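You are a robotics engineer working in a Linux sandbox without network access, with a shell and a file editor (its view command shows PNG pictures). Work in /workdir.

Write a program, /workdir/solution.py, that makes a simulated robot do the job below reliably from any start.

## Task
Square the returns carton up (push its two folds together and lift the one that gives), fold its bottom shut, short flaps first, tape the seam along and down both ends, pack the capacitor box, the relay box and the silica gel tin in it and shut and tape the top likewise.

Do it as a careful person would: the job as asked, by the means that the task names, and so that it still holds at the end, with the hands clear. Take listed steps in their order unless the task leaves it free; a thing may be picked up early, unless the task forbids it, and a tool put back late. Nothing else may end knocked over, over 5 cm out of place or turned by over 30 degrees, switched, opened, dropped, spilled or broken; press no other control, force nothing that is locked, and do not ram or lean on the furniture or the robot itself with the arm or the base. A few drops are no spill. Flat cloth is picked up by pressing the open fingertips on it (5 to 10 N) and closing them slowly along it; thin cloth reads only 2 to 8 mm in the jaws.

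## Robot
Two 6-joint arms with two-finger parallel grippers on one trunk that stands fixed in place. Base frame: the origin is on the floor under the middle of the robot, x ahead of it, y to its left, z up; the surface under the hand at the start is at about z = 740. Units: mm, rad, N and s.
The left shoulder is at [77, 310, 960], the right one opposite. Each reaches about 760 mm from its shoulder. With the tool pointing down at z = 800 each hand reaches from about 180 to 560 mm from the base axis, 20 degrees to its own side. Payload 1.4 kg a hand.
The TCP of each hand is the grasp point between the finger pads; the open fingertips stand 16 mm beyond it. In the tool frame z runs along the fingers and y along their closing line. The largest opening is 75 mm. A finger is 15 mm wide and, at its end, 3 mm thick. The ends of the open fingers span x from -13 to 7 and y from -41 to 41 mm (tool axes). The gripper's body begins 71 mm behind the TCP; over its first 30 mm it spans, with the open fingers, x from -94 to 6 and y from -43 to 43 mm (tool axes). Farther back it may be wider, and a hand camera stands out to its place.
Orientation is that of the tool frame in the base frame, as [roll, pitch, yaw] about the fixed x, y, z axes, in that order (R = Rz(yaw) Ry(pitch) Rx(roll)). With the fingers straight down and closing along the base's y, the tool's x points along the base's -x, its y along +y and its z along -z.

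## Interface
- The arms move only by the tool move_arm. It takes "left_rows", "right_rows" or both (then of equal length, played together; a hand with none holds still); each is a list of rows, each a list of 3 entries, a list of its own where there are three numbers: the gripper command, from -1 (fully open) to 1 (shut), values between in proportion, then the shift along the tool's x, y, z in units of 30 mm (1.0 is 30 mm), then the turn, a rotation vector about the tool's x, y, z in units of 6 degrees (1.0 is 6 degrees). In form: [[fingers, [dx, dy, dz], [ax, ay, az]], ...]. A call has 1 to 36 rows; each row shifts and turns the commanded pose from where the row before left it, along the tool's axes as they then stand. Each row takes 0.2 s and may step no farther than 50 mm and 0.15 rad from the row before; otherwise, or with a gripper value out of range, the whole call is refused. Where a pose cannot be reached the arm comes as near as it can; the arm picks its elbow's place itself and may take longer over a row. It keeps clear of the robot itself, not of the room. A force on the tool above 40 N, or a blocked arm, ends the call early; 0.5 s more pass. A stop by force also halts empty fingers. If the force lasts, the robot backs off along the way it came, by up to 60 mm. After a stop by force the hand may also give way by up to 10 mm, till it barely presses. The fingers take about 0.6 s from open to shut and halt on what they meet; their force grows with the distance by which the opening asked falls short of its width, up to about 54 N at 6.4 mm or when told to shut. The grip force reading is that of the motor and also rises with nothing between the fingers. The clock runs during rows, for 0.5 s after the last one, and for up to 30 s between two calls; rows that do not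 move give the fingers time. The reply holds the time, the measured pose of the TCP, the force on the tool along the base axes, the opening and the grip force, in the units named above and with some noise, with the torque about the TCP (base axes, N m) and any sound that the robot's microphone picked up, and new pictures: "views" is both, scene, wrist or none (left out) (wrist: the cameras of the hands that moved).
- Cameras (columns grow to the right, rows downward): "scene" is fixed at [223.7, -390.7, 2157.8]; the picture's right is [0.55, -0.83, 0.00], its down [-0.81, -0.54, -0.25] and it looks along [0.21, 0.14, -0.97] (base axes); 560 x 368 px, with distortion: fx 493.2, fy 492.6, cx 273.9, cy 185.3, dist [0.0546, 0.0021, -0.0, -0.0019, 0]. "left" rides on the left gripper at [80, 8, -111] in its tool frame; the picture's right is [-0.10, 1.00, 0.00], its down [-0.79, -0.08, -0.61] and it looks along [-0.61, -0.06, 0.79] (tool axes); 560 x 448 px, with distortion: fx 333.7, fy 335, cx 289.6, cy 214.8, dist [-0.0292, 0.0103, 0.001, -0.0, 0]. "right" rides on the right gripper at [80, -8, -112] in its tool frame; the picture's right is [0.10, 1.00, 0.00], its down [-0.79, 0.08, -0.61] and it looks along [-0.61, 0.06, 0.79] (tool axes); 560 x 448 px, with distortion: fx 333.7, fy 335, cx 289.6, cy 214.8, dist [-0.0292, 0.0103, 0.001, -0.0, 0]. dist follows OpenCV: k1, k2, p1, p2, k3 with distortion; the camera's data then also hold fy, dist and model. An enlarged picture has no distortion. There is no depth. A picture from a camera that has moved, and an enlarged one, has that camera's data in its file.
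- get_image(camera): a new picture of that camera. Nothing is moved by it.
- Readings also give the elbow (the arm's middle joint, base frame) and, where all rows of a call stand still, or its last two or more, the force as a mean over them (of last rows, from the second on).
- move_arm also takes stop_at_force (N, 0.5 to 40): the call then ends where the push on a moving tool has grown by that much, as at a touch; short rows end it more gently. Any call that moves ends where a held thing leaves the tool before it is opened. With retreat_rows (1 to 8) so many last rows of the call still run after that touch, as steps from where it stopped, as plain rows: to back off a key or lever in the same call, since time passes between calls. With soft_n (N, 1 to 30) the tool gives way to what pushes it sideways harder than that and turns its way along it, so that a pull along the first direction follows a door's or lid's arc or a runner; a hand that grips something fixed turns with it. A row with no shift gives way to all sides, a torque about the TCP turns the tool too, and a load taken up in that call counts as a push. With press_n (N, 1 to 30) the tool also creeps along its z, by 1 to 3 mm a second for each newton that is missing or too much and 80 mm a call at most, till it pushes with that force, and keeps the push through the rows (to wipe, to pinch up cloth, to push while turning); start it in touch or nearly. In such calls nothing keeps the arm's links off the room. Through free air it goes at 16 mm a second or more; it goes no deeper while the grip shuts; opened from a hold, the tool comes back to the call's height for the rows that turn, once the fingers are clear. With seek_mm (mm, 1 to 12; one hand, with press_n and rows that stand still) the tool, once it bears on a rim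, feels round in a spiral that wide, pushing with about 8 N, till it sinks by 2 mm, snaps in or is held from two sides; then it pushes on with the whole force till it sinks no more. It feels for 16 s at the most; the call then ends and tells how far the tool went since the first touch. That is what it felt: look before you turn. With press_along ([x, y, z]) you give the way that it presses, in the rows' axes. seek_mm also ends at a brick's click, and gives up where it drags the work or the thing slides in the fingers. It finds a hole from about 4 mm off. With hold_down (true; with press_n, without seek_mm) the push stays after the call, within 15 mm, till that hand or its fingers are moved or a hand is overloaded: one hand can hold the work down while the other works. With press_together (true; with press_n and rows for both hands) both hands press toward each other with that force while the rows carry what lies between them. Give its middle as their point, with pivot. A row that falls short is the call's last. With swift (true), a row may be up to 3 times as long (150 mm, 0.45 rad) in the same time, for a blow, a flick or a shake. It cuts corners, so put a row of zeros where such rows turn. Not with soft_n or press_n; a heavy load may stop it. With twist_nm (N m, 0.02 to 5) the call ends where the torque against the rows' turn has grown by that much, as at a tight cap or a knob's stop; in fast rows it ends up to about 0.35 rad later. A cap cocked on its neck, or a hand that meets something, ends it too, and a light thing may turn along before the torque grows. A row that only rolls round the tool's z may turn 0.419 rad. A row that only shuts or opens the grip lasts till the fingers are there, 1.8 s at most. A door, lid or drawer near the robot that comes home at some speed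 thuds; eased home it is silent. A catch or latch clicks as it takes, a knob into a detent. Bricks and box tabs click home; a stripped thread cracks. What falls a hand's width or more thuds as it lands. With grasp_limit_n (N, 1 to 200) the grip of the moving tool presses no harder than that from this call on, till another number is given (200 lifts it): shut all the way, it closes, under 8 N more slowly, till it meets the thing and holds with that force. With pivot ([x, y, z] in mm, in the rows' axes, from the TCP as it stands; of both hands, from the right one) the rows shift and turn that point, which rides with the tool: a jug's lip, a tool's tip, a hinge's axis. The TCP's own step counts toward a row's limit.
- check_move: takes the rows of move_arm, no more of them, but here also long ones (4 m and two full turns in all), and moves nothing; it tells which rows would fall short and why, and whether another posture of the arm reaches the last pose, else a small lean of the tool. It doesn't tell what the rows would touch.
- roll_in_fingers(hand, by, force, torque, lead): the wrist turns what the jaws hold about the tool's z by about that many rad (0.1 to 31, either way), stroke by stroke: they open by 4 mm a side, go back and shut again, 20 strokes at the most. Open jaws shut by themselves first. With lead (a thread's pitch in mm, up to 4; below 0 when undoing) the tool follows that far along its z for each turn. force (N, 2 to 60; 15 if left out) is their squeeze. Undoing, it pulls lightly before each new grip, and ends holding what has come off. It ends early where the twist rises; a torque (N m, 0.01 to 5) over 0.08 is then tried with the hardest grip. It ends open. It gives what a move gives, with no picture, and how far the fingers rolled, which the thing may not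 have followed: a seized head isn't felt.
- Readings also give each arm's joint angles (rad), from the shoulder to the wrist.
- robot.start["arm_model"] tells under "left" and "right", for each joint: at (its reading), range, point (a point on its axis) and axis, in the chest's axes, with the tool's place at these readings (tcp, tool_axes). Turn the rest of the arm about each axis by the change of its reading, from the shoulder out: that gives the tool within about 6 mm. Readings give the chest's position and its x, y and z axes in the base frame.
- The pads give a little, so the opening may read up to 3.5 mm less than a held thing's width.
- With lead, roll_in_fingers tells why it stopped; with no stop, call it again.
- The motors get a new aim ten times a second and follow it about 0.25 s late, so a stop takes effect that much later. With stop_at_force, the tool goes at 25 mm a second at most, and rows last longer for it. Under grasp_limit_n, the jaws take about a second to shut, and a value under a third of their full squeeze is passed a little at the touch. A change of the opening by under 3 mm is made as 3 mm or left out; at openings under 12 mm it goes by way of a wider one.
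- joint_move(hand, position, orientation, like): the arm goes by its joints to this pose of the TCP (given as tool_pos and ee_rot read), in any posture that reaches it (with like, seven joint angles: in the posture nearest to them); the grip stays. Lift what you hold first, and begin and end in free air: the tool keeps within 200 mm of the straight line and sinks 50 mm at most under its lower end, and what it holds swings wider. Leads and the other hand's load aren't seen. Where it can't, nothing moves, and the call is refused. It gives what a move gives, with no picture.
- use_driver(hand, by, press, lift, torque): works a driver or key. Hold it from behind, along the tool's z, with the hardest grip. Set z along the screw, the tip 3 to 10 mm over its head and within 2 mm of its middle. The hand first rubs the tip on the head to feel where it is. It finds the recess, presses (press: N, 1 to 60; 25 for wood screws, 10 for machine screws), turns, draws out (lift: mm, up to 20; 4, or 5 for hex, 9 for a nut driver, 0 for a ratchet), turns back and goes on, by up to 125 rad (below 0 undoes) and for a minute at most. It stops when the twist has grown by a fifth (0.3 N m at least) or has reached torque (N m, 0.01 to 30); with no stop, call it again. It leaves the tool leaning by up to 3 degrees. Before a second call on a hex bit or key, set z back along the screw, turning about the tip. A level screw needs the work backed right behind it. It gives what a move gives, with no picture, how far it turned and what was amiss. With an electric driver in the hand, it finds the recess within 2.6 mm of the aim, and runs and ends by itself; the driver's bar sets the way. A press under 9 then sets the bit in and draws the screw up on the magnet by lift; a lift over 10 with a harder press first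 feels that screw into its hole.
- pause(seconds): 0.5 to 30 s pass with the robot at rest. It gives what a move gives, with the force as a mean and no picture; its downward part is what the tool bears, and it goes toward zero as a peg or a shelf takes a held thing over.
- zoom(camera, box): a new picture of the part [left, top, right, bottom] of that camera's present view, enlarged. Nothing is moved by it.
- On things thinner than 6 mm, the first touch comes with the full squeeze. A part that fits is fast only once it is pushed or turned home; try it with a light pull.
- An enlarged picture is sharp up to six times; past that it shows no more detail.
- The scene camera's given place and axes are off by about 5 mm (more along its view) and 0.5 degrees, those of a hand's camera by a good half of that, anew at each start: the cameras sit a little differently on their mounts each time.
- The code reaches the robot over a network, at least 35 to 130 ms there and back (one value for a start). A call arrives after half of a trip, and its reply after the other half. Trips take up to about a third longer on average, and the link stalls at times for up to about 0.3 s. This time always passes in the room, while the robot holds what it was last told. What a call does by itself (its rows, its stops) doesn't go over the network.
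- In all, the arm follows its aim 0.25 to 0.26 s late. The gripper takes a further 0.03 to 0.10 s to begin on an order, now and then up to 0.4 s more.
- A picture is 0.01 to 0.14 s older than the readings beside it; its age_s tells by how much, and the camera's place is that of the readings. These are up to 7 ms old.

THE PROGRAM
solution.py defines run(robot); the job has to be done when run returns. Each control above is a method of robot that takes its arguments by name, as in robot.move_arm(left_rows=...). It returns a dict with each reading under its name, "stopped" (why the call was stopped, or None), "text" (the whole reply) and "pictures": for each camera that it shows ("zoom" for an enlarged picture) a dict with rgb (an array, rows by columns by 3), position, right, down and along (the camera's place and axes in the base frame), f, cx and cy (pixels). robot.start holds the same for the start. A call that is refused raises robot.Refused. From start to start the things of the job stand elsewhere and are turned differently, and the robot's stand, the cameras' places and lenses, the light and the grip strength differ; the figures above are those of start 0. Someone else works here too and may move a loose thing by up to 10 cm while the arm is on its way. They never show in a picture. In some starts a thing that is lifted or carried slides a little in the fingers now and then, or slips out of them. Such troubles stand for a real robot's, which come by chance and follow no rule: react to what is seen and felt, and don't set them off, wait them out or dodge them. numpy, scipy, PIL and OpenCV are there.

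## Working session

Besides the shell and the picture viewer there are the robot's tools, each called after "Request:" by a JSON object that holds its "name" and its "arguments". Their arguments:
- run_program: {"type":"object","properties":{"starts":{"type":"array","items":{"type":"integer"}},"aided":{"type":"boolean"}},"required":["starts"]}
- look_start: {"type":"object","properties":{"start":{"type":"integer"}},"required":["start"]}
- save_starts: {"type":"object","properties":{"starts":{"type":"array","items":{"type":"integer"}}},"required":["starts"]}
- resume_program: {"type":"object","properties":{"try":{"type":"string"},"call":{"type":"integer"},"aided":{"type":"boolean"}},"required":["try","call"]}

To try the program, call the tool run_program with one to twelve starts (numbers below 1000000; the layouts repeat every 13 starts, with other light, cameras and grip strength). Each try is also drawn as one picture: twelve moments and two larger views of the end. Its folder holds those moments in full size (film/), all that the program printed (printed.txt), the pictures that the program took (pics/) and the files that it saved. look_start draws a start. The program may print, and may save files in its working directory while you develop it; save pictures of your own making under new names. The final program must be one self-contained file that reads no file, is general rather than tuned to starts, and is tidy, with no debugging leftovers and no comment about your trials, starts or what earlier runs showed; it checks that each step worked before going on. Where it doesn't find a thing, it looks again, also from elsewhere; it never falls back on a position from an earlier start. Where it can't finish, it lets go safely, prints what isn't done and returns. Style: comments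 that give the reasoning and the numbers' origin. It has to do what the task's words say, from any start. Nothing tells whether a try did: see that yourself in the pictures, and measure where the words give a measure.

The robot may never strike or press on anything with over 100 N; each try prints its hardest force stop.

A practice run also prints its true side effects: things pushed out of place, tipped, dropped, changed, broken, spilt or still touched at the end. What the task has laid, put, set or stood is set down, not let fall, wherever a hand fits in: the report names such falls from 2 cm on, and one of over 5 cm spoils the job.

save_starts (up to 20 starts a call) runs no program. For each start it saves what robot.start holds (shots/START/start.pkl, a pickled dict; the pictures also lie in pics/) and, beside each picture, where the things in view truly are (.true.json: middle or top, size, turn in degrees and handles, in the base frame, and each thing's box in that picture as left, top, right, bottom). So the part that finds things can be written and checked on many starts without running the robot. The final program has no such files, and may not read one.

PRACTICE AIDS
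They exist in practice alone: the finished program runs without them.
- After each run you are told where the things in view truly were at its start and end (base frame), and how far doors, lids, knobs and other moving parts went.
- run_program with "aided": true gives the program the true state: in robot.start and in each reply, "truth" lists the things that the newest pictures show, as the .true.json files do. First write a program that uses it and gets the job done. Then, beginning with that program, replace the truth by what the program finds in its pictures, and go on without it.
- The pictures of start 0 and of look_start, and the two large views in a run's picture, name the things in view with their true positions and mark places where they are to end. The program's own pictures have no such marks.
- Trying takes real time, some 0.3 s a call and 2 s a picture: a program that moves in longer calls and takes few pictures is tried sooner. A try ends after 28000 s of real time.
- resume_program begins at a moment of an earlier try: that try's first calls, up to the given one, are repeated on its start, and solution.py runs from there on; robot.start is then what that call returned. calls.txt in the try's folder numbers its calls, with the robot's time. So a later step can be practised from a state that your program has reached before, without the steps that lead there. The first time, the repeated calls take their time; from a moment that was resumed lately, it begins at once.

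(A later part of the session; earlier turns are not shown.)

```bash
cd /workdir; cat src/c_things.py src/e_eyes.py
```

```text
# ----------------------------------------------------------------------------- the things
NEAR, RIGHT, FAR, LEFT = range(4)  # the carton's sides, as seen from the robot at a yaw of 0
OPEN, SHUT = (0, 0, 0, 0), (90, 90, 90, 90)
CIRCLE = turn(Z, np.arange(32) * np.pi / 16) @ X


def frame_of(y, z):
    return np.c_[np.cross(y, z), y, z]


def corners(centre, half, R):
    return centre + (np.array(list(itertools.product((-1, 1), repeat=3))) * half) @ R.T


class Carton:
    """The carton, resting on the table with the middle of its walls over (x, y). Its creases
    are 240 and 170 mm apart, its walls 100 mm high, its flaps 85 mm long, its board 4 mm thick.
    At a yaw of 0 its long walls run from left to right (u). pitch: 0 lying with the end to be
    worked on toward the robot, 90 with that end up. skew: the angle between its walls, 2 when
    flat. flaps, under: how far the flaps of that end and of the other one are folded in."""

    def __init__(self, x, y, yaw, pitch=90.0, skew=90.0, flaps=OPEN, under=OPEN):
        self.state = dict(x=x, y=y, yaw=yaw, pitch=pitch, skew=skew, flaps=flaps, under=under)
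        self.__dict__.update(self.state)
        self.u = turn(Z, yaw * DEG) @ -Y
        self.v = np.cross(Z, self.u)
        self.frame = np.c_[self.u, self.v, Z]
        self.axes = turn(self.u, -pitch * DEG) @ np.c_[self.u, Z, -self.v]
        long, short = 120 * self.u, 85 * self.axes @ vec(np.cos(skew * DEG), np.sin(skew * DEG), 0)
        self.creases = np.array([-long - short, long - short, long + short, short - long])
        self.middle = vec(x, y, 0)
        self.middle[2] = TABLE_Z - self.outline()[..., 2].min()

    def but(self, **changes):
        return Carton(**{**self.state, **changes})

    def moved(self, **by):
        return self.but(**{name: self.state[name] + change for name, change in by.items()})

    def off(self, other):
        """How far it is from another pose, with a degree of yaw counted as 4 mm."""
        return np.linalg.norm([self.x - other.x, self.y - other.y, 4 * wrap(self.yaw - other.yaw)])

    def way_to(self, goal, count):
        by = {name: goal.state[name] - self.state[name] for name in ("x", "y", "yaw", "skew")}
        return [self.moved(**{name: t * change for name, change in by.items()}) for t in np.linspace(0, 1, count)]

    def at(self, u, v, height):
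        return vec(self.x, self.y, TABLE_Z + height) + u * self.u + v * self.v

    def flap(self, side, angle=None, end=1):
        """The middle of a flap's hinge, half of that hinge as a vector, the direction from the
        hinge to the flap's free edge, and the normal in which the flap moves as it folds in."""
        a, b = self.creases[side], self.creases[(side + 1) % 4]
        angle = ((self.flaps if end > 0 else self.under)[side] if angle is None else angle) * DEG
        up, inward = end * self.axes[:, 2], np.cross(self.axes[:, 2], unit(b - a))
        # The short flaps hinge one thickness lower, so as to lie under the long ones.
        hinge = self.middle + (a + b) / 2 + (47 if side % 2 else 51) * up - 2 * inward
        return (hinge, (b - a) / 2, np.cos(angle) * up + np.sin(angle) * inward,
                np.cos(angle) * inward - np.sin(angle) * up)

    def boxes(self, without=None):
        """Walls and flaps as boxes; `without` leaves out that side's flap of the working end."""
        boxes = []
        for side in range(4):
            for end in (1, -1):
                hinge, half, out, normal = self.flap(side, end=end)
                size = (2 * np.linalg.norm(half), 4, 85)
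                if (side, end) != (without, 1):
                    boxes.append(box(hinge + 42.5 * out, size, frame_of(normal, out)))
            hinge, _, up, inward = self.flap(side, 0)
            boxes.append(box(hinge - up * ((hinge - self.middle) @ up), (size[0] + 8, 4, 100), frame_of(inward, up)))
        return boxes

    def outline(self):
        return np.array([corners(*b) for b in self.boxes()])

    def well(self):
        """All that is not inside the open carton, up to the height of its flaps."""
        height = self.top() + 83
        return [box(self.at(218 * u, 183 * v, height / 2), (600 - 400 * abs(u), 600 - 400 * abs(v), height), self.frame)
                for u, v in ((1, 0), (-1, 0), (0, 1), (0, -1))]

    def rim(self):
        """Points all over its walls and flaps, some 30 mm apart."""
        flaps = [self.flap(side, end=end) for side in range(4) for end in (1, -1)]
        along = np.linspace(-1, 1, 8)[:, None]
        return np.vstack([hinge + along * half + reach * out for hinge, half, out, _ in flaps for reach in (-25, 0, 30, 60, 85)])

    def top(self):
        """The height of the long flaps' outer faces above the table, once they are shut."""
        return self.middle[2] - TABLE_Z + 53

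    def pinch(self, side, along, slant, flip, askew=0.0, back=0.0):
        """The pose of jaws that hold a flap 64 mm from its hinge and `along` from its middle.
        The fingers point at the hinge, turned by `slant` within the flap's plane and by `askew`
        out of it; `back` draws them off the flap."""
        hinge, half, out, _ = self.flap(side)
        aim, normal = self.flap(side, self.flaps[side] + askew)[2:]
        z = -aim * np.cos(slant * DEG) + unit(half) * np.sin(slant * DEG)
        return hinge + 64 * out + along * unit(half) - back * z, frame_of(flip * normal, z)

    def bent(self, side, angle):
        return self.but(flaps=tuple(angle if i == side else a for i, a in enumerate(self.flaps)))


class Good:
    """One of the things to be packed, by the middle of its top face and its yaw."""
    SIZES = {"capacitor box": vec(110, 54, 42), "relay box": vec(100, 48, 36), "silica gel tin": vec(52, 52, 47)}

    def __init__(self, name, top, yaw):
        self.name, self.top, self.yaw, self.size = name, top, yaw, self.SIZES[name]
        self.round = self.size[0] == self.size[1]

    def moved(self, x=0.0, y=0.0, yaw=0.0):
        return Good(self.name, self.top + vec(x, y, 0), self.yaw + yaw)

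    def boxes(self):
        return [box(self.top - Z * self.size[2] / 2, self.size, turn(Z, self.yaw * DEG))]

    def pose(self, hold, up=0.0):
        """The hand's pose for a hold (heading, lean, side), with the fingertips 24 mm below the top."""
        heading, lean, side = hold
        return self.top + (up - 8) * Z, down(self.yaw + heading, lean, side)

    def balls(self, hold):
        """The good in the tool's frame, once it is held."""
        middles = np.outer((-1, 0, 1), X) * (self.size[0] - self.size[1]) / 2 + (8 - self.size[2] / 2) * Z
        return np.c_[middles @ down(0, hold[1]), [30] * 3]

    def rim(self):
        """Points round the top face, from its middle, and their outward normals, side by side."""
        if self.round:
            return 25.6 * CIRCLE, CIRCLE
        axes, along = turn(Z, self.yaw * DEG), np.linspace(-0.85, 0.85, 8)[:, None]
        sides = [(X, Y), (Y, -X), (-X, -Y), (-Y, X)]
        points = np.vstack([(normal + along * way) * self.size / 2 for normal, way in sides])
        return points @ axes.T, np.repeat([normal for normal, _ in sides], 8, 0) @ axes.T


class Gun:
    """The tape gun. In its own frame x runs from the handle to the head and z is up as it lies
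    on its side; the sizes were measured in the pictures."""
    HUB, HANDLE, ROLLER = vec(33, 11, 27), vec(-90, -17, 0), vec(139, -49, 0)
    BALLS = vec([-138, -17, 0, 20], [-100, -17, 0, 20], [105, -30, 0, 28], [139, -49, 0, 26],
                *[[33 + 30 * x, 11 + 30 * y, 0, 29] for x, y, _ in CIRCLE[::4]])

    def __init__(self, x, y, yaw):
        self.x, self.y, self.yaw = x, y, yaw
        self.centre, self.axes = vec(x, y, TABLE_Z + 29), turn(Z, yaw * DEG)

    def moved(self, x=0.0, y=0.0, yaw=0.0):
        return Gun(self.x + x, self.y + y, self.yaw + yaw)

    def boxes(self):
        parts = ((33, 11, 0), (108, 108, 58)), ((120, -35, 0), (65, 55, 58)), (self.HANDLE, (130, 21, 29))
        return [box(self.centre + self.axes @ middle, size, self.axes) for middle, size in parts]

    def outline(self):
        """Its red parts: the hub of the roll and the handle."""
        return [self.centre + (self.HUB + 36 * CIRCLE) @ self.axes.T, corners(*self.boxes()[2])]

    def pose(self, grasp, up=0.0):
        return self.centre + self.axes @ grasp.at + up * Z, self.axes @ grasp.axes


class Grasp:
    """The hand on the gun's handle, in the gun's frame. The fingers are tilted toward the head,
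    and to the side; facing is 1 with the hand's camera toward the head, and -1 the other way round."""

    def __init__(self, tilt, facing, side=0.0):
        self.at = vec(-62, -17, -2)
        self.axes = turn(X, -side * DEG) @ frame_of(-facing * Y, turn(Y, -tilt * DEG) @ -Z)

    def in_tool(self, points):
        return (points - self.at) @ self.axes

    def balls(self):
        return np.c_[self.in_tool(Gun.BALLS[:, :3]), Gun.BALLS[:, 3]]


class Eyes:
    """Takes pictures and finds the things in them."""

    def __init__(self, arms):
        self.arms = arms
        self.scene = View(arms.robot.start["pictures"]["scene"])
        self.cast = vec(0, 0, 0)
        self.shift = vec(0, 0, 0)  # from where the scene camera sees things to where the hands find them

    def view(self, points=None):
        """The scene camera's picture: all of it, or enlarged round some points."""
        robot = self.arms.robot
        if points is None:
            picture = robot.get_image(camera="scene")["pictures"]["scene"]
        else:
            p = self.scene.pixels(points.reshape(-1, 3) - self.shift)
            low = np.clip(p.min(0), 0, self.scene.size - 50)
            high = np.clip(p.max(0), low + 50, self.scene.size)
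            picture = robot.zoom(camera="scene", box=[int(n) for n in (*low, *high)])["pictures"]["zoom"]
        view = View(picture, self.cast)
        view.position += self.shift
        return self.without_arms(view, 8)

    def without_arms(self, view, margin):
        for hand in HANDS:
            centres, radii = self.arms.balls(hand, inverse(hand, *self.arms.pose(hand))[0])
            view.hidden |= view.drawn([], (centres, radii + margin)) > 0
        return view

    def around(self, centre, radius):
        return self.view(corners(centre, vec(radius, radius, 10), np.eye(3)))

    def about(self, carton, margin, others=()):
        """The carton with a margin round it. Left out are its contents, other things such as
        the gun's roll, and what is too dark to show a colour."""
        view = self.view(carton.outline() + corners(0, vec(margin, margin, 0), np.eye(3))[:, None, None])
        view.hidden |= view.drawn([corners(*b) for b in others]) > view.drawn(carton.outline())
        view.hidden |= (view.tones()[..., 2] < -1.6) & ~board_mask(view)
        if carton.under == SHUT:
            view.hidden |= view.drawn([corners(carton.middle - 15 * Z, vec(105, 70, 18), carton.frame)]) > 0
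        return view

    def from_hand(self, hand):
        view = View(self.arms.robot.get_image(camera=hand)["pictures"][hand])
        view.hidden[320:] = True  # the gripper's rail
        return self.without_arms(view, 3)

    def peer(self, hand, target, normal, boxes, distance=150):
        """A hand's picture of a place on a surface, taken as squarely as the arm allows.
        The place comes to lie in the clear part of the picture, just beyond the fingertips."""
        arms, aim = self.arms, vec(-0.3 * distance, 0, distance)
        R = np.array([down(heading, lean, side) for heading in range(-120, 121, 15)
                      for lean in (-15, 0, 15, 30, 45) for side in (0, -20, 20)])
        p = target - R @ aim
        facing = -(R @ unit(aim - vec(80, 0, -111))) @ normal
        room = arms.room(hand, p, R, boxes, -1, arms.balls(OTHER[hand]))
        effort = np.abs(inverse(hand, p, R)[0] - arms.joints(hand)).max(-1)
        best = np.argmax(np.minimum(3 * room, 60) + 40 * facing - 3 * effort)
        arms.travel({hand: (p[best], R[best])}, boxes, {hand: -1})
        return self.from_hand(hand)

    def sight(self, balls, points):
        """For each point, by how much the scene camera's line of sight to it clears the balls."""
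        rays = points - self.scene.position
        rays /= np.linalg.norm(rays, axis=-1, keepdims=True)
        centres = balls[0] - self.scene.position
        aside = np.sqrt(np.maximum((centres ** 2).sum(-1)[..., None] - (centres @ rays.T) ** 2, 0))
        return (aside - balls[1][:, None]).min(-2)

    def make_way(self, points, boxes, hands=HANDS):
        """Parks those hands that hide any of the points, as near by as will do."""
        arms, goals, points = self.arms, {}, points.reshape(-1, 3)
        for hand in hands:
            if (self.sight(arms.balls(hand), points) < 25).any():
                parks = [(shoulder(hand) + turn(Z, bearing * DEG) @ vec(out, 0, up), down(bearing, lean))
                         for bearing in SIDE[hand] * vec(-15, 0, 20, 40, 60, 75)
                         for out, up, lean in ((260, 40, 0), (330, 90, 25))]
                p, R = stack(parks)
                q = inverse(hand, p, R)[0]
                hides = (self.sight(arms.balls(hand, q), points) < 25).mean(-1)
                cramped = arms.room(hand, p, R, boxes) < 10
                goal = parks[np.argmin(1000 * cramped + 30 * hides + np.abs(q - arms.joints(hand)).max(-1))]
                if np.linalg.norm(goal[0] - arms.command[hand][0]) > 1:
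                    goals[hand] = goal
        if goals:
            arms.travel(goals, boxes)

    def line_up(self, place, boxes):
        """The scene camera's given place is off, which shifts things on the table by up to 2 cm.
        Each hand shows it the fingertips over a clear place, and the difference is kept."""
        arms, errors = self.arms, []
        for hand in HANDS:
            ray = place + 60 * SIDE[hand] * Y - self.scene.position
            spot = self.scene.position + ray * (1 + 45 / ray[2])
            R = np.array([down(heading, lean, side) for heading in range(-90, 91, 30)
                          for lean in (-20, 0, 25, 45) for side in (-52, -38, 38, 52)])
            p = spot - R @ FINGERTIP
            centres, radii = arms.balls(hand, inverse(hand, p, R)[0], 1)
            body = slice(2 * len(FINGER_BALLS), None)
            seen = self.sight((centres[:, body], radii[body]), spot[None])[:, 0]
            best = np.argmax(np.minimum(4 * arms.room(hand, p, R, boxes, 1), seen))
            self.make_way(place + grid(np.arange(-120, 121, 40), np.arange(-160, 161, 40), 0), boxes, [OTHER[hand]])
            arms.travel({hand: (p[best], R[best])}, boxes, {hand: 1})
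            errors += fingertip_error(self.around(spot, 100), *arms.pose(hand))
        errors = [error for error in errors if np.linalg.norm(error) < 33]
        if errors:
            self.shift = self.shift + np.mean(errors, 0)
        return errors

    def carton(self, guesses, others, **steps):
        """The carton that fits best, from guesses at its state, with its misfit and the picture.
        Where it is not near the first guess, it is looked for all over the table."""
        steps = dict(x=6, y=6, yaw=3, **steps)
        view = self.about(guesses[0], 70, others)
        best = *fit_outline(view, board_mask(view), guesses[0], steps), view
        if best[1] > 0.18:
            view = self.view()
            x, y, _ = card_patch(view, guesses[0].middle[2] - TABLE_Z).mean(0)
            fits = [fit_outline(view, board_mask(view), guess.but(x=x, y=y).moved(yaw=yaw), steps)
                    for guess in guesses for yaw in (0, -40, 40)]
            guess = min(fits, key=lambda fit: fit[1])[0]
            view = self.about(guess, 50, others)
            best = min(best, (*fit_outline(view, board_mask(view), guess, steps), view), key=lambda fit: fit[1])
        return best

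    def flat(self):
        guess = guess_flat(self.view())
        view = self.about(guess, 30)
        flat, misfit = fit_outline(view, board_mask(view), guess, dict(x=5, y=5, yaw=2))
        return slot_side(view, flat), misfit

    def off_seam(self, carton, roller):
        """How far to the side of the seam the gun's roller is, by the band of tape that runs
        round it. The carton is found in the same picture, so the camera's own error drops out."""
        view = self.view(np.vstack([*carton.outline(), corners(roller, vec(60, 60, 0), np.eye(3))]))
        carton = fit_outline(view, board_mask(view), carton, dict(x=4, y=4, yaw=2))[0]
        middle = roller - carton.v * ((roller - carton.middle) @ carton.v)
        places = middle + grid(np.arange(-9.0, 4), np.arange(-65.0, 66), 0) @ carton.frame.T
        band = np.convolve(view.sample(colours(view)[1], places).mean(0) - 0.3, np.ones(48), "same")
        DEBUG(view, roller, middle + (band.argmax() - 65.5) * carton.v)
        return band.argmax() - 65.5 if band.max() > 15 else (roller - middle) @ carton.v

    def tail(self, hand, carton, boxes):
        """How long a stretch of tape there is on the end wall next to this hand."""
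        end = -SIDE[hand] * carton.u
        middle = carton.at(0, 0, carton.top()) + 124 * end
        view = self.peer(hand, middle - 40 * Z, end, boxes)
        taped = tape_along(view, middle + grid(np.arange(-15.0, 120), np.arange(-60.0, 60), 0) @ [-Z, carton.v, end])
        DEBUG(view, middle)
        return max((len(list(rows)) for tape, rows in itertools.groupby(taped) if tape), default=0)

    def good(self, view, name, others):
        """A good on the table. The best match in the whole picture is checked in an enlarged one;
        if it fails there, the next best is tried. None if none holds."""
        hidden, size = view.hidden.copy(), Good.SIZES[name]
        view.hidden |= view.drawn([corners(*b) for b in others]) > 0
        guess, found = Good(name, vec(490, 70, TABLE_Z + 6 + size[2]), 0), (None, 0.3)
        for _ in range(3):
            rough = match_rim(view, guess, 330, 2.5, 88)[0]
            found = max(found, match_rim(self.around(rough.top, 85), rough, 20, 1.2), key=lambda match: match[1])
            if found[1] > 0.6:
                break
            view.hidden |= view.drawn([corners(*rough.boxes()[0])]) > 0
        view.hidden = hidden
        return found[0]
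```

```bash
cd /workdir; cat src/f_job.py src/j_job.py
```

```text
# ----------------------------------------------------------------------------- the job
# Places (x, y, yaw) where both hands reach all round the carton, for folding and packing and for
# taping. The best comes first; the others lie ever farther to the right, away from the goods.
FOLD_SPOTS = np.linspace((450, -190, 5), (420, -265, -1), 16)
TAPE_SPOTS = np.linspace((450, -180, 39), (385, -245, 39), 14)
# The wrist can only hold the gun upright if it has taken it with the camera toward the head,
# and for that the gun has to lie like this.
GUN_READY, TAPING = Gun(430, -530, 50), Grasp(15, 1)


class Bench:
    """What is known about the things on the table, and the ways to look at and shift the carton."""

    def __init__(self, robot):
        self.arms = Arms(robot)
        self.eyes = Eyes(self.arms)
        self.carton = self.table = self.gun = self.gun_home = None
        self.goods = {}  # those still on the table, by name; None for one that has not been found
        self.held = {}  # hand: the thing as it lay when it was picked up, and the hand's hold on it
        self.trial = 0  # how often the present step has failed

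    @staticmethod
    def expect(condition, trouble):
        if not condition:
            raise Trouble(trouble)

    def others(self):
        """All that stands on the table besides the carton, as boxes."""
        things = [thing for thing in (self.gun, *self.goods.values()) if thing]
        held = [thing for thing, _ in self.held.values()]
        return self.table.tall + [b for thing in things if thing not in held for b in thing.boxes()]

    def boxes(self):
        return self.others() + self.carton.boxes()

    def gap(self, points):
        """How far places on the table are from all else that is on it."""
        level = points * vec(1, 1, 0) + (TABLE_Z + 20) * Z
        return np.minimum(self.table.gap(points), box_gaps((level, 0), self.others()))

    def survey(self):
        arms, eyes = self.arms, self.eyes
        unknown = [box((500, 0, TABLE_Z), (600, 1600, 160)), box((850, -100, 880), (400, 800, 280))]
        eyes.make_way(grid(np.arange(260, 720, 50), np.arange(-720, 350, 50)), unknown)
        eyes.cast = colour_cast(eyes.view())
        view = eyes.view()
        self.carton, misfit = eyes.flat()
        if misfit > 0.15:
            raise Trouble("there is no flat carton in sight")
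        self.table = Table(view, self.carton)
        for name in ("relay box", "capacitor box", "silica gel tin"):
            self.goods[name] = self.spot_good(view, name)
        eyes.line_up(self.free_spot(Carton(0, 0, 0)).at(0, 0, 0), self.boxes())
        x, y, _ = eyes.shift
        view.position += eyes.shift
        self.carton = self.carton.moved(x=x, y=y)
        self.goods = {name: good and good.moved(x=x, y=y) for name, good in self.goods.items()}
        self.table = Table(view, self.carton)
        self.find_gun()

    def spot_good(self, view, name):
        floor = box((self.table.near - 200, 0, TABLE_Z + 45), (400, 1600, 2))  # glare on it can pass for a white box
        return self.eyes.good(view, name, self.boxes() + [floor])

    def find_gun(self):
        """The scene camera may not take in the gun's corner of the table, so the right hand looks."""
        spots = [vec(x, y, TABLE_Z) for x, y in ((500, -600), (480, -480), (430, -700), (590, -560), (370, -570))]
        for spot in ([self.gun.centre] if self.gun else []) + spots:
            gun = find_gun(self.eyes.peer("right", spot, Z, self.boxes(), 190))
            if gun:
                self.gun = gun
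                return
        raise Trouble("the tape gun is not to be found")

    def look(self, *other_states, **steps):
        """Finds the carton again, with the hands out of the way."""
        self.eyes.make_way(self.carton.outline(), self.boxes())
        carton, misfit, view = self.eyes.carton([self.carton, *other_states], self.others(), **steps)
        if misfit > 0.3:
            raise Trouble("the carton is not in the shape that it should have")
        self.carton = carton.but(skew=max(carton.skew, 2))
        self.table.update(view, carton)
        return view

    def still_there(self):
        """Whether the carton is where it was, as far as the arms let it be seen."""
        view = self.eyes.about(self.carton, 45, self.others())
        seen, misfit = fit_outline(view, board_mask(view), self.carton, dict(x=6, y=6))
        return np.linalg.norm(seen.middle - self.carton.middle) < 12 and misfit < 0.5

    def placed(self, carton, spots):
        """This carton at each of the spots, and well on the table."""
        return [carton.but(x=max(x, self.table.near + 110), y=y, yaw=yaw) for x, y, yaw in spots]

    def free_spot(self, carton, spots=FOLD_SPOTS):
        return max(self.placed(carton, spots), key=lambda carton: min(self.gap(carton.rim()).min(), 20))

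    @staticmethod
    def touches(carton):
        """Where fingertips may press the carton to shift it, in its own frame: (place, push,
        orientations of the hand), and the pairs of these that go together."""
        leans = list(itertools.product((0, -22, 22), (0, -25, 25)))
        if carton.skew < 35:  # anywhere on top of the flat carton, but well apart
            R = np.array([turn(X, a * DEG) @ turn(Y, b * DEG) @ down(heading) for a, b in leans for heading in range(0, 360, 45)])
            touches = [(vec(u, v, 10), -Z, R) for u in range(-160, 161, 80) for v in (-100, 0, 100)]
            return touches, [(i, j) for i, j in itertools.permutations(range(len(touches)), 2)
                             if np.linalg.norm(touches[i][0] - touches[j][0]) > 150]
        touches, half = [], vec(124, 89 if carton.pitch else 52, 0)
        for axis, along, sign in itertools.product((X, Y) if carton.pitch else (X,), (0, -0.4, 0.4, -0.75, 0.75), (-1, 1)):
            inward = sign * axis
            # The fingers slant in toward the wall, so that only a tip touches it.
            slant, lean, heading = vec(*itertools.product((24, 38, 52), (0, -22, 22, -45, 45), range(0, 360, 30))).T
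            R = turn(np.cross(inward, Z), slant * DEG) @ turn(inward, lean * DEG) @ down(heading)
            touches.append((half * (along * (X + Y - axis) - inward) + (carton.middle[2] - TABLE_Z + 15) * Z, inward, R))
        return touches, [(i, i ^ 1) for i in range(len(touches))]

    def shove_grips(self, way, tried):
        """The two touches that take the carton as far along a way as the arms can go, as
        {hand: (place, push, orientation)}, and that part of the way. Places that were tried in
        vain count for less."""
        arms, (touches, pairs) = self.arms, self.touches(way[0])
        stages = [(c, out, self.others() + c.boxes()) for c, out in ((way[0], 22), *((c, 0) for c in way))]

        def reach(hand, where, push, R):
            room, score = np.full(len(R), 16.0), np.zeros(len(R))
            for done, (c, out, boxes) in enumerate(stages):
                on = room > 4
                tool = c.frame @ R[on]
                p = c.at(*(where - out * push)) + 8 * Z - tool @ FINGERTIP
                room[on] = np.minimum(room[on], arms.room(hand, p, tool, boxes, 1))
                score = np.where(room > 4, done + room / 20, score)
            # The flat side of a finger holds better on the board than its narrow edge does.
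            pick = np.argmax(score - 0.5 * np.abs(R[:, :, 0] @ push) * (score > 0))
            return score[pick], (where, push, R[pick])

        plans, best = [], {hand: [reach(hand, *touch) for touch in touches] for hand in HANDS}
        for i, j in pairs:
            (a, left), (b, right) = best["left"][i], best["right"][j]
            vain = sum(np.allclose(left[0], where) for where in tried)
            off_middle = np.linalg.norm((left[0] + right[0])[:2]) / 2
            plans.append((min(a, b) * 0.4 ** vain - off_middle / 400, dict(left=left, right=right), way[:int(min(a, b))]))
        for _, grips, part in sorted(plans, key=lambda plan: -plan[0]):
            if len(part) > 1 and ball_gap(*(
                    arms.balls(h, inverse(h, *stack(tip(h, c.frame @ R, c.at(*where)) for c in part))[0], 1)
                    for h, (where, _, R) in grips.items())).min() > 25:
                return grips, part
        return None, []

    def plan_shove(self, goal, tried):
        """Goes straight for the goal; where that gets nowhere, only slides or only turns."""
        now = self.carton
        for slide, spin in ((1, 1), (1, 0), (0, 1)):
            x, y, yaw = slide * (goal.x - now.x), slide * (goal.y - now.y), spin * wrap(goal.yaw - now.yaw)
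            length = np.hypot(x, y) + 4 * abs(yaw)
            way = [now.moved(x=t * x, y=t * y, yaw=t * yaw) for t in np.linspace(0, 1, 2 + int(length / 35))]
            tightest = min(self.gap(now.rim()).min(), 0) - 8
            grips, way = self.shove_grips([*itertools.takewhile(lambda c: self.gap(c.rim()).min() > tightest, way)], tried)
            if way and length > 8:
                return grips, way
        raise Trouble("the hands cannot get at the carton to shift it")

    def both_bear(self, pushes, least):
        """Whether both hands push in these directions, with so much between them. The joints'
        friction shifts a few newtons from one reading to the other."""
        forces = [-self.arms.force(hand) @ push for hand, push in pushes.items()]
        return MOCK or min(forces) > 1.5 and sum(forces) > least

    def slide(self, grips, way):
        """Takes the carton along a way with two fingertips, which press it with 7.5 N.
        They hold on the board better than the board does on the mat."""
        arms, start = self.arms, way[0]
        flat, extra = start.skew < 35, {hand: 0 * Z for hand in HANDS}

        def poses(c, out=0.0, force=0.0):
            return {h: tip(h, c.frame @ R, c.at(*(where - out * push)) + extra[h], force * c.frame @ push)
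                    for h, (where, push, R) in grips.items()}

        arms.travel(poses(start, 22), self.boxes(), dict(left=1, right=1))
        if not self.still_there():
            return
        for hand in HANDS if flat else ():
            extra[hand] = (arms.land(hand) - start.at(*grips[hand][0])[2]) * Z
        arms.move(poses(start, 0 if flat else 4), poses(start, force=7.5), step=6, settle=3)
        if self.both_bear({h: start.frame @ push for h, (_, push, _) in grips.items()}, 7):
            offsets = {h: arms.point(h) - start.at(*where) for h, (where, _, _) in grips.items()}
            for self.carton in (*way, way[-1]):
                across = self.carton.frame @ unit(grips["left"][0] - grips["right"][0])
                if not arms.move(poses(self.carton, force=7.5), step=10, swing=0.05):
                    break
                # The soft arms trail by a centimetre or two; that is made up for, but not against each other.
                short = {h: self.carton.at(*grips[h][0]) + offsets[h] - arms.point(h) for h in HANDS}
                for hand in HANDS:
                    change = short[hand] + across * (across @ (short[OTHER[hand]] - short[hand])) / 2
                    if flat:  # downward, a millimetre of the command makes about a newton
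                        change[2] = arms.force(hand)[2] - 7.5
                    extra[hand] = np.clip(extra[hand] + 0.6 * change, -30, 30)
            arms.move(poses(self.carton, force=7.5), step=5)
        # The fingertips leave from where they are, so as not to take the carton along.
        for hand, (where, push, _) in grips.items():
            extra[hand] = arms.point(hand) - self.carton.at(*where)
        arms.move(poses(self.carton, 8), poses(self.carton, 28), step=8)

    def shove(self, goal, will_do):
        """Slides the carton toward a goal, in as many goes as it takes until its place will do."""
        tried = []
        while not will_do(self.carton):
            if len(tried) > 5:
                raise Trouble("the carton could not be brought to where the hands can work on it")
            before = self.carton
            grips, way = self.plan_shove(goal, tried)
            self.slide(grips, way)
            self.look()
            if self.carton.off(way[-1]) > 0.6 * before.off(way[-1]):
                tried.append(grips["left"][0])

    def bring(self, spots):
        """Sees to it that the carton stands at one of the spots, more exactly so after a failure."""
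        places, near = self.placed(self.carton, spots), 20 if self.trial else 28
        self.shove(self.free_spot(self.carton, spots), lambda carton: min(map(carton.off, places)) < near)


class Job(Folding, Taping, Packing):
    """The steps of the job, and what is done when one of them fails."""

    def steps(self):
        def shut(end):
            return [("fold the %s's short flaps" % end, self.fold_short_flaps),
                    ("fold the %s's far flap" % end, lambda: self.fold_long_flap(FAR)),
                    ("fold the %s's near flap" % end, lambda: self.fold_long_flap(NEAR)),
                    ("tape the %s" % end, self.tape)]

        return [("find the things", self.survey), ("open the carton", self.square_up), ("stand it up", self.stand_up),
                ("square it up", self.true_up), *shut("bottom"), ("turn it over", self.turn_over),
                *[("pack the " + name, lambda name=name: self.pack(name)) for name in Good.SIZES],
                *shut("top"), ("put the tape gun back", self.return_gun)]

    def back_off(self, hand):
        """Takes a hand straight away from whatever it is near, by the way that frees it best."""
        arms = self.arms
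        p, R = arms.pose(hand)
        ways = [length * way for length in (0, 60, 120, 200) for way in (Z, -R[:, 2], unit(Z - R[:, 2]))]

        def worth(by):
            q, spare = inverse(hand, *stack((p + t * by, R) for t in (0.25, 0.5, 0.75, 1)))
            gaps = box_gaps(arms.balls(hand, q), self.boxes() + FIXED).min(-1)
            return min(gaps[-1], 25) + min(gaps.min(), 0) + 1000 * min(spare.min() - 0.02, 0) - 0.02 * np.linalg.norm(by)

        arms.move({hand: (p, R)}, step=10)
        arms.move({hand: (p + max(ways, key=worth), R)}, step=10, stop_at_force=15)

    def let_go(self):
        """Frees both hands. What they carry is set down where it was picked up."""
        arms = self.arms
        for hand in HANDS:
            if hand in self.held and arms.width(hand) < 10:
                del self.held[hand]
                arms.load[hand] = NOTHING
        for hand in sorted(HANDS, key=lambda hand: hand not in self.held):
            if hand not in self.held and arms.grip[hand] > 0 and arms.width(hand) > 1:
                arms.fingers({hand: max(0.6 - arms.width(hand) / 37.5, -1)})
            self.back_off(hand)
        for hand, (thing, hold) in list(self.held.items()):
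            arms.travel({hand: thing.pose(hold, 40)}, self.boxes(), step=25)
            if isinstance(thing, Gun):
                self.put_gun(thing, hold)
            else:
                self.put_good(hand, thing, hold, [thing.pose(hold, 70)])

    def recover(self):
        """Finds out anew where the carton and the gun are."""
        carton = self.carton
        if carton.flaps == carton.under == OPEN and carton.skew > 35:
            self.look(carton.but(pitch=0), carton.but(pitch=90), carton.but(pitch=0, skew=2), skew=8)
        else:
            self.look()
        self.find_gun()

    def attempt(self, name, step):
        for self.trial in range(5):
            try:
                if self.trial and self.gun:
                    self.let_go()
                    self.recover()
                step()
                return True
            except (Trouble, self.arms.robot.Refused) as trouble:
                print("Trying to %s: %s." % (name, trouble))
        return False

    def stand_back(self):
        if self.gun:
            self.let_go()
            self.eyes.make_way(self.carton.outline(), self.boxes())


def run(robot):
    job = Job(robot)
    steps = job.steps()
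    undone = [name for name, _ in itertools.dropwhile(lambda step: job.attempt(*step), steps)]
    job.attempt("stand back", job.stand_back)
    print("Not done: %s." % ", ".join(undone) if undone else "The carton is packed and taped.")
```

```bash
cd /workdir; cat src/g_folding.py
```

```text
class Folding(Bench):
    """Squares the carton up, folds its flaps and turns it over."""

    def square_up(self):
        if self.carton.skew < 35:
            self.shove(self.opening_spot(), lambda flat: self.opening_room(flat)[0] > 7)
            flat = self.carton
            self.lift_fold(30 if self.trial else 27)
            self.look(flat, skew=8)
        self.expect(self.carton.skew >= 35, "the carton's fold did not give")

    def opening_room(self, flat):
        """The room for opening the flat carton where it lies, and the left hand's lean and slant."""
        arms, others = self.arms, self.others()
        landings = np.array([flat.at(u, 0, 0) for u in (-235, -215, 215, 235)])
        bare = min(self.gap(landings).min() - 8, self.gap(flat.rim() - 15 * flat.u).min() + 14)
        if bare < 5 or abs(flat.yaw - 5) > 27:
            return min(bare, 0), None
        right = arms.least_room("right", [tip("right", down(flat.yaw, lean, side), flat.at(u, 0, height)) for u, height, lean, side in (
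            (230, 10, 10, -10), (140, 20, 10, -10), (110, 140, 24, -15), (-50, 145, 32, -15))], others, 1)
        ways = list(itertools.product((5, 15, 25, 35), (-33, -42)))
        poses = [stack(tip("left", down(flat.yaw, lean, min(side, slant)), flat.at(u, 0, 8)) for lean, side in ways)
                 for u, slant in ((-245, 0), (-200, 0), (-228, -48))]
        # In an arm that is nearly stretched, the joints' friction reads as a large force and stops the push.
        rooms = np.min([arms.room("left", *pose, others, 1) for pose in poses] + [100 * inverse("left", *poses[1])[1] - 14], 0)
        best = np.argmax(np.minimum(rooms, 16))
        return min(bare, right, rooms[best]), ways[best]

    def opening_spot(self):
        """A place near the work spot where the flat carton can be opened even if it lies 2 cm off."""
        best = -np.inf, None
        for yaw in (2, 12, 20, -8):
            flats = [[self.carton.but(x=x, y=y, yaw=yaw) for x in np.arange(max(360, self.table.near + 70), 501, 20)]
                     for y in range(-420, -119, 20)]
            rooms = np.float32([[min(self.opening_room(flat)[0], 14) for flat in row] for row in flats])
            scores = (rooms + cv2.erode(rooms, np.ones((3, 3)))).ravel()
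            best = max(best, *((score - 0.03 * np.linalg.norm(flat.at(-60, 0, 0)[:2] - FOLD_SPOTS[0, :2]), flat)
                               for score, flat in zip(scores, sum(flats, []))), key=lambda spot: spot[0])
            if best[0] > 24:
                break
        return best[1]

    def lift_fold(self, hardest):
        """The left fingertip stands against the left fold. The right one pushes the other fold toward
        it and lifts. The walls buckle under some 20 N, and that fold swings up on its 170 mm wall."""
        arms, flat, u = self.arms, self.carton, self.carton.u
        ajar = flat.skew > 11  # after a go that was broken off; it then needs no hard push
        start, pad = flat.skew if ajar else 2.0, vec(-3, 5, 6)
        left = flat.at(-141 - 85 * np.cos(start * DEG), 0, 1)
        right = flat.at(310 - 85 * np.cos(start * DEG), 0, 0)  # where that fold would lie if it were flat
        lean, side = self.opening_room(flat)[1]

        def poses(angle, force=None, inward=0.0, out=0.0, up=0.0):
            if force is None:  # the toggle's push falls off quickly as the wall rises
                force = np.interp(angle, (6.5, 9.2, 9.9, 10.5, 12, 20, 30, 45, 75), (13, 16, hardest, 19, 15, 9, 7, 5, 3))
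            fold = (inward + 170 * (1 - np.cos(angle * DEG))) * -u + (4 + 168 * np.sin(angle * DEG)) * Z
            # The right finger overhangs a little: it then bears on the upper wall, which buckles soonest.
            R = down(flat.yaw, np.interp(angle, (10, 90), (10, 32)), np.interp(angle, (10, 60), (-10, -15)))
            held = down(flat.yaw, lean, np.interp(angle, (60, 105), (side, -48)))
            return {"left": tip("left", held, left - out * u + up * Z, 0.85 * force * u - max(3.5, 0.3 * force) * (up == 0) * Z),
                    "right": place("right", R, pad, right + fold + out * u + up * Z, -force * unit(410 * u + fold))}

        def swing(angles, step=12):
            """Along its finger the left arm is so stiff that a few millimetres make 30 N, and the tip's
            reading drifts by that much as load and slant change. So its aim follows that reading."""
            left[:] = arms.point("left")
            return arms.move(*[poses(max(angle, start)) for angle in angles], step=step)

        def span():
            return np.linalg.norm(arms.point("right", pad) - arms.point("left"))

        arms.travel(poses(2, 0, up=22), self.boxes(), dict(left=1, right=1))
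        self.expect(self.still_there(), "the carton has been moved")
        left[2] += arms.land("left") - TABLE_Z
        right[2] += arms.land("right") - TABLE_Z
        # The slanted left finger would dig into the mat if it slid, so the carton is pushed up to it.
        arms.move(poses(start, 0), poses(start, 3, 20), poses(start, 5, 38), poses(start, 5 if ajar else 11, 38), step=5, settle=3)
        gave, before = ajar or self.both_bear(dict(left=u, right=-u), 7.5), span()
        right += u * ((arms.point("right", pad) - right) @ u + 170 * (1 - np.cos(start * DEG)))
        # The folds of a carton that has not opened stay as far apart; at 40 degrees they are 23 mm closer.
        gave = (gave and (ajar or swing((6.5, 9.2), 3) and swing((9.9, 9.9, 9.9), 3))
                and swing((*np.arange(10.5, 21, 1.5), *range(22, 41, 3))) and (ajar or 11 < before - span() < 45))
        # A crease springs back by a good third of its bend, so the walls are taken well beyond square.
        if (gave or MOCK) and all(swing(range(angle, angle + 13, 3)) for angle in range(46, 107, 15)):
            arms.wait(8)
            for angle in (113, 93):
                swing(range(angle, angle - 20, -4), 10)
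            arms.move({"left": arms.shifted("left", -20 * u + 25 * Z), "right": arms.shifted("right", 70 * u + 10 * Z)}, step=10)
            self.carton = flat.moved(x=-88 * u[0], y=-88 * u[1]).but(skew=75)
        else:
            # The fingertips draw back level at first, or the left one would lift its fold.
            for out, up in ((20, 2), (25, 40)):
                arms.move({h: (p - (out + 20 * (h == "right")) * SIDE[h] * u + up * Z, R) for h in HANDS for p, R in [arms.pose(h)]}, step=6)

    def take_flaps(self, grips):
        """Pinches flaps of the working end ({hand: arguments of Carton.pinch})."""
        arms = self.arms
        arms.travel({h: self.carton.pinch(*grip, back=52) for h, grip in grips.items()},
                    self.boxes(), dict.fromkeys(grips, -0.5))
        self.expect(self.still_there(), "the carton has been moved")
        self.expect(arms.move({h: self.carton.pinch(*grip) for h, grip in grips.items()}, step=12), "a finger met a flap's edge")
        arms.fingers(dict.fromkeys(grips, 1), 4, grasp_limit_n=45)
        self.mind_flaps(grips)

    def mind_flaps(self, hands):
        self.expect(all(1 < self.arms.width(hand) < 8 for hand in hands), "a flap is not in the jaws")

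    def leave_flaps(self, hands, grip=0.2):
        arms = self.arms
        self.mind_flaps(hands)
        arms.fingers(dict.fromkeys(hands, grip))
        arms.move({h: arms.shifted(h, -58 * arms.command[h][1][:, 2]) for h in hands}, step=15)

    def twist(self, farthest):
        """Takes the open sleeve by both short flaps and draws them past each other, to bend its creases
        beyond square. On the way it is carried to the work spot, just clear of the table."""
        arms, now = self.arms, self.carton
        square = self.free_spot(now.but(skew=90))
        twisted = self.free_spot(now.but(skew=farthest)).moved(yaw=0.3 * (90 - farthest))
        there, back = now.way_to(twisted, 6), twisted.way_to(square, 5)
        stages = [(now, 52), *((c, 0) for c in there + back), (square, 52)]
        grips = {}
        # A flap may be bent outward by up to 24 degrees, which eases the wrist, and it still springs back.
        for hand, side in (("left", LEFT), ("right", RIGHT)):
            options = list(itertools.product([side], (0, -25, 25, 45), range(-60, 46, 15), (1, -1), (0, -12, -24)))
            rooms = np.min([arms.room(hand, *stack(c.pinch(*grip, back=out) for grip in options),
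                                      self.others() + c.boxes(side), 0) for c, out in stages], 0)
            grips[hand] = options[np.argmax(np.minimum(rooms, 12) - np.abs(options) @ vec(0, 0.03, 0.03, 0, 0.2))]
            print("   grip", grips[hand], rooms.max())

        def poses(carton, up=5.0):
            return {h: (p + up * Z, R) for h in HANDS for p, R in [carton.pinch(*grips[h])]}

        self.take_flaps(grips)
        arms.move(*map(poses, there), step=12, swing=0.07)
        arms.wait(15)
        arms.move(*map(poses, back), poses(square, 0), step=12, swing=0.07)
        self.carton = square
        self.leave_flaps(HANDS)
        self.look(now, skew=8)

    def true_up(self):
        """The creases spring back by some 35 degrees. A sleeve that is left askew by over 15 degrees
        collapses when its flaps are pushed."""
        if abs(self.carton.skew - 90) > 7:
            self.twist(90 + np.sign(90 - self.carton.skew) * (35 + 6 * self.trial))
        self.expect(abs(self.carton.skew - 90) < 7 + 2 * self.trial, "the carton does not stay square")

    def stand_up(self):
        """Lifts the near end by its upper flap. The far lower edge slides in until the carton's
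        weight is over it; from there on the carton turns about that edge."""
        arms, lying = self.arms, self.carton
        if lying.pitch > 45:
            return
        upright = self.free_spot(lying.but(pitch=90, skew=max(lying.skew, 70)))
        edge = lying.but(pitch=45).outline()[..., 2].argmin()
        start, end = (c.outline().reshape(-1, 3)[edge] for c in (lying, upright))
        way = []
        for pitch in (0, 12, 24, 36, 48, 58, 68, 78, 87):
            t = min(pitch / 58, 1)
            c = lying.moved(pitch=pitch, yaw=t * (upright.yaw - lying.yaw), skew=t * (upright.skew - lying.skew))
            x, y, _ = start + t * (end - start) - c.outline().reshape(-1, 3)[edge]
            # The flap bends a little on the way, which spares the wrist a third of the turn.
            way.append(c.moved(x=x, y=y).bent(FAR, np.interp(pitch, (0, 12, 75, 87), (-15, -5, 7, 19))))

        stages = [(c, 0) for c in way[::2]] + [(way[0], 52), (way[-1], 52)]
        grips = list(itertools.product(range(-60, 61, 30), range(-60, 61, 15), (1, -1)))
        rooms = np.array([np.min([arms.room(hand, *stack(c.pinch(FAR, *grip, back=back) for grip in grips),
                                            self.others() + c.boxes(FAR), 0) for c, back in stages], 0) for hand in HANDS])
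        # Held in the middle and straight on, the carton is least inclined to twist.
        hand, grip = np.unravel_index(np.argmax(np.minimum(rooms, 22) - np.abs(grips) @ vec(0.1, 0.12, 0)), rooms.shape)
        print("   grip", HANDS[hand], grips[grip], rooms[hand, grip], upright.middle)
        hand, grip = HANDS[hand], grips[grip]
        self.eyes.make_way(np.array([c.outline() for c in way]), self.boxes(), [OTHER[hand]])
        self.take_flaps({hand: (FAR, *grip, -15)})
        # Carried a little high, the lower edge slides without catching on the mat.
        poses = [c.pinch(FAR, *grip) for c in (*way[1:], way[-1])]
        arms.move(*[{hand: (p + up * Z, R)} for (p, R), up in zip(poses, (3, 8, 12, 12, 12, 12, 10, 6, 0))], step=15)
        self.carton = upright
        self.leave_flaps([hand])
        self.look(lying, skew=8)
        self.expect(self.carton.pitch > 45, "the carton did not stand up")

    def fold_short_flaps(self):
        """A fingertip on each short flap pushes it in beyond square, so that it stays nearly shut.
        Pushing off the middle, toward the sharp corners, squares a skewed carton on the way."""
        self.bring(FOLD_SPOTS)
        arms, carton = self.arms, self.carton
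        # Over the goods there is room for 115 degrees: the flap's edge then comes down to 64 mm.
        farthest = 115 if carton.under == SHUT else 125
        aside = np.clip(0.7 * (90 - carton.skew), -19, 19)

        @functools.cache
        def state(angle):
            return carton.but(skew=np.interp(angle, (0, 25), (carton.skew, 90))).bent(LEFT, angle).bent(RIGHT, angle)

        def pose(hand, stance, angle, off=3.0):
            heading, tilt, slant = stance
            hinge, half, out, normal = state(angle).flap(LEFT if hand == "left" else RIGHT)
            R = turn(carton.v, -SIDE[hand] * slant * DEG) @ turn(carton.u, tilt * DEG) @ down(carton.yaw - heading * SIDE[hand])
            return tip(hand, R, hinge + 66 * out - off * normal + aside * unit(half))

        def stance(hand, headings, slants, stages):
            other_half = box(carton.at(200 * SIDE[hand], 0, 300), (400, 600, 600), carton.frame)
            return vec(*arms.easiest(hand, itertools.product(headings, (10, 20, 0, 30), slants),
                                     lambda stance: [pose(hand, stance, *stage) for stage in stages],
                                     self.others() + state(farthest).boxes() + [other_half], 1, 12))

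        # Squeezed from end to end, the sleeve shears unless the fingertips hold on the flaps, as only
        # their flat sides do. From 55 degrees on the flaps brace it, and the hands turn to fit in it.
        first = {h: stance(h, (0, 15), (30, 40, 20), ((0, 45), (0,), (30,), (55,))) for h in HANDS}
        last = {h: stance(h, (60, 75, 90, 45, 105, 30), (20, 10, 30, 40), ((65, 30), (90,), (farthest,))) for h in HANDS}

        def poses(angle, off=3.0, turned=1.0):
            return {h: pose(h, first[h] + turned * (last[h] - first[h]), angle, off) for h in HANDS}

        print("   grip", first, last, [round(arms.least_room(h, [poses(a, 3, np.interp(a, (55, 95), (0, 1)))[h] for a in range(0, farthest + 1, 5)], self.others() + state(farthest).boxes(), 1)) for h in HANDS])
        arms.travel(poses(0, 45, 0), self.boxes(), dict(left=1, right=1))
        self.expect(self.still_there(), "the carton has been moved")
        way = [poses(angle, turned=np.interp(angle, (55, 95), (0, 1))) for angle in np.linspace(0, farthest, 14)]
        self.expect(arms.move(*way, step=7), "a short flap is blocked")
        arms.wait(20)
        arms.move(*[poses(angle) for angle in np.linspace(farthest, 65, 5)], poses(65, 30), step=12)
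        self.carton = state(75)
        view = self.look(skew=5)
        self.expect(is_folded(view, self.carton, LEFT) and is_folded(view, self.carton, RIGHT), "a short flap stands open")

    def fold_long_flap(self, side):
        """The left hand takes a long flap by its left corner and bends it in. For the first one, the
        right hand holds the short flaps down with the back of its fingers meanwhile. From 62 degrees
        on, the lower jaw would meet the wall, so the right fingertip takes over and presses it flat."""
        if self.carton.flaps[side]:
            return
        self.bring(FOLD_SPOTS)
        arms, carton, s = self.arms, self.carton, 1 if side == FAR else -1
        grip = (103 * s, -74 * s, -s)

        def bend(*angles):
            arms.move(*[{"left": carton.bent(side, angle).pinch(side, *grip)} for angle in angles], step=12)

        def back_of_fingers(heading, height):
            # Leaning by 39 degrees, the fingers' sloping backs lie level across both flaps.
            R = down(carton.yaw + heading, 39, 0, 180)
            return place("right", R, vec(-53, 0, -25), carton.at(0, -38, carton.top() - 6 + height))

        def fingertip(stance, height, force=0.0):
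            return tip("right", down(carton.yaw + stance[0], *stance[1:]), carton.at(35, 40 * s, carton.top() + height), -force * Z)

        self.take_flaps({"left": (side, *grip)})
        if side == FAR:
            swept = [b for angle in (0, 16, 32, 48) for b in carton.bent(FAR, angle).boxes()[6:7]]
            heading = arms.easiest("right", range(92, 50, -6), lambda o: [back_of_fingers(o, up) for up in (48, -12)],
                                   self.others() + swept, 1, 15)
            arms.travel({"right": back_of_fingers(heading, 48)}, self.boxes(), {"right": 1})
            arms.move({"right": back_of_fingers(heading, -12)}, step=7)
        bend(*range(8, 49, 8))
        if side == FAR:
            arms.move({"right": back_of_fingers(heading, 45)}, step=10)
        bend(55, 62)
        self.carton = carton.bent(LEFT, 88).bent(RIGHT, 88).bent(side, 62)
        left_half = box(carton.at(-250, 0, 300), (400, 600, 600), carton.frame)
        stance = arms.easiest("right", itertools.product((60, 90, 30, 0), (25, 35, 15, 45), (0, 15, -15)),
                              lambda stance: [fingertip(stance, height) for height in (70, 0)],
                              self.others() + self.carton.bent(side, 90).boxes() + [left_half], 1, 15)
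        arms.travel({"right": fingertip(stance, 70)}, self.boxes(), {"right": 1})
        arms.move({"right": fingertip(stance, 26, 1)}, step=8)
        self.leave_flaps(["left"], 0.5)
        arms.move({"right": fingertip(stance, 0, 11)}, step=5)
        arms.wait(12)
        arms.move({"right": fingertip(stance, 70)}, step=10)
        self.carton = self.carton.bent(side, 51)
        self.look(skew=3)

    def tip_over(self):
        """Lifts the carton between two fingertips, which press its end walls toward the open end.
        Its weight swings that end toward the robot and up. Upside down, it is taken off the middle
        of those walls, so as to fall the right way; it then hangs some 30 degrees short of upright.
        It is set on its lowest edge and rolled down flat."""
        arms, before = self.arms, self.carton
        after = self.free_spot(before.but(pitch=90))
        aside = 18 if before.pitch < 0 else 4
        start, end = (c.middle + c.axes @ vec(aside / np.tan(c.skew * DEG), aside, 34) for c in (before, after))
        end, edge = end - 6 * Z, after.at(0, -89, -6)
        rolling = [edge + turn(after.u, back * DEG) @ (end - edge) for back in np.linspace(14 + 1.8 * aside, 0, 5)]
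        clear = 12 + np.linalg.norm((before.outline() - start) @ np.c_[before.v, Z], axis=-1).max()
        first, last = (vec(x, y, TABLE_Z + clear) for x, y, _ in (start, rolling[0]))
        way = [*((first + t * (last - first), t) for t in np.linspace(0, 1, 5)), *((where, 1) for where in rolling)]
        stages = [(start, 0, 24), (start, 0, 0), *((where, t, 0) for where, t in way[::2]), (end, 1, 0), (end, 1, 28)]

        def frame(t):
            return turn(Z, t * (after.yaw - before.yaw) * DEG) @ before.frame

        def pose(hand, stance, where, t, out, force=0.0):
            heading, slant, by, at_last = stance
            R = frame(t) @ turn(X, (at_last + (1 - t) * by) * DEG) @ turn(Y, -SIDE[hand] * slant * DEG) @ down(90 + heading)
            inward = SIDE[hand] * frame(t)[:, 0]
            return tip(hand, R, where - (124 + out) * inward, force * inward if force else None)

        def room(hand, options, where, t, out):
            boxes = self.others() + (before.boxes() if where is start else [box(where, (248, 400, 400), frame(t))])
            return arms.room(hand, *pose(hand, options.T, where, t, out), boxes, 1)

        # The flat side of a finger holds best on the board, and the more the wrists turn along, the less the tips have to slip.
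        options = vec(*itertools.product(range(0, 360, 20), (26, 38, 50), (0, 30, 60, 90), range(-30, 46, 15)))
        headings, slants, turns, _ = options.T
        worth = 0.05 * (np.minimum(turns, 60 - before.pitch) - np.abs(wrap(headings, 180))) - 0.02 * slants
        stances = {h: options[np.argmax(np.min([room(h, options, *stage) for stage in stages], 0).clip(max=12) + worth)] for h in HANDS}
        print("   grip", stances, [min(room(h, stances[h][None], *stage)[0] for stage in stages).round() for h in HANDS])

        def poses(*stage):
            return {h: pose(h, stances[h], *stage) for h in HANDS}

        arms.travel(poses(*stages[0]), self.boxes(), dict(left=1, right=1))
        self.expect(self.still_there(), "the carton has been moved")
        arms.move(poses(start, 0, 4), poses(start, 0, 0, 8), step=6, settle=3)
        self.expect(self.both_bear(dict(left=before.u, right=-before.u), 7), "the fingertips missed the carton")
        arms.move(*[poses(*stage, 0, 8) for stage in way[:5]], step=10, swing=0.07, settle=3)
        arms.move(*[poses(*stage, 0, 8) for stage in way[5:]], step=8, settle=2)
        arms.move(poses(end, 1, 10), poses(*stages[-1]), step=5)
        self.carton = after

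    def turn_over(self):
        if self.carton.flaps == SHUT:
            self.carton = self.carton.but(pitch=-90, flaps=OPEN, under=SHUT)
        for _ in range(4):
            pitch = pitch_of(self.look(), self.carton)
            if pitch != self.carton.pitch:
                self.carton = self.carton.but(pitch=pitch)
                self.look()
            if pitch == 90:
                return
            self.bring(FOLD_SPOTS)
            self.tip_over()
        raise Trouble("the carton did not turn over")
```

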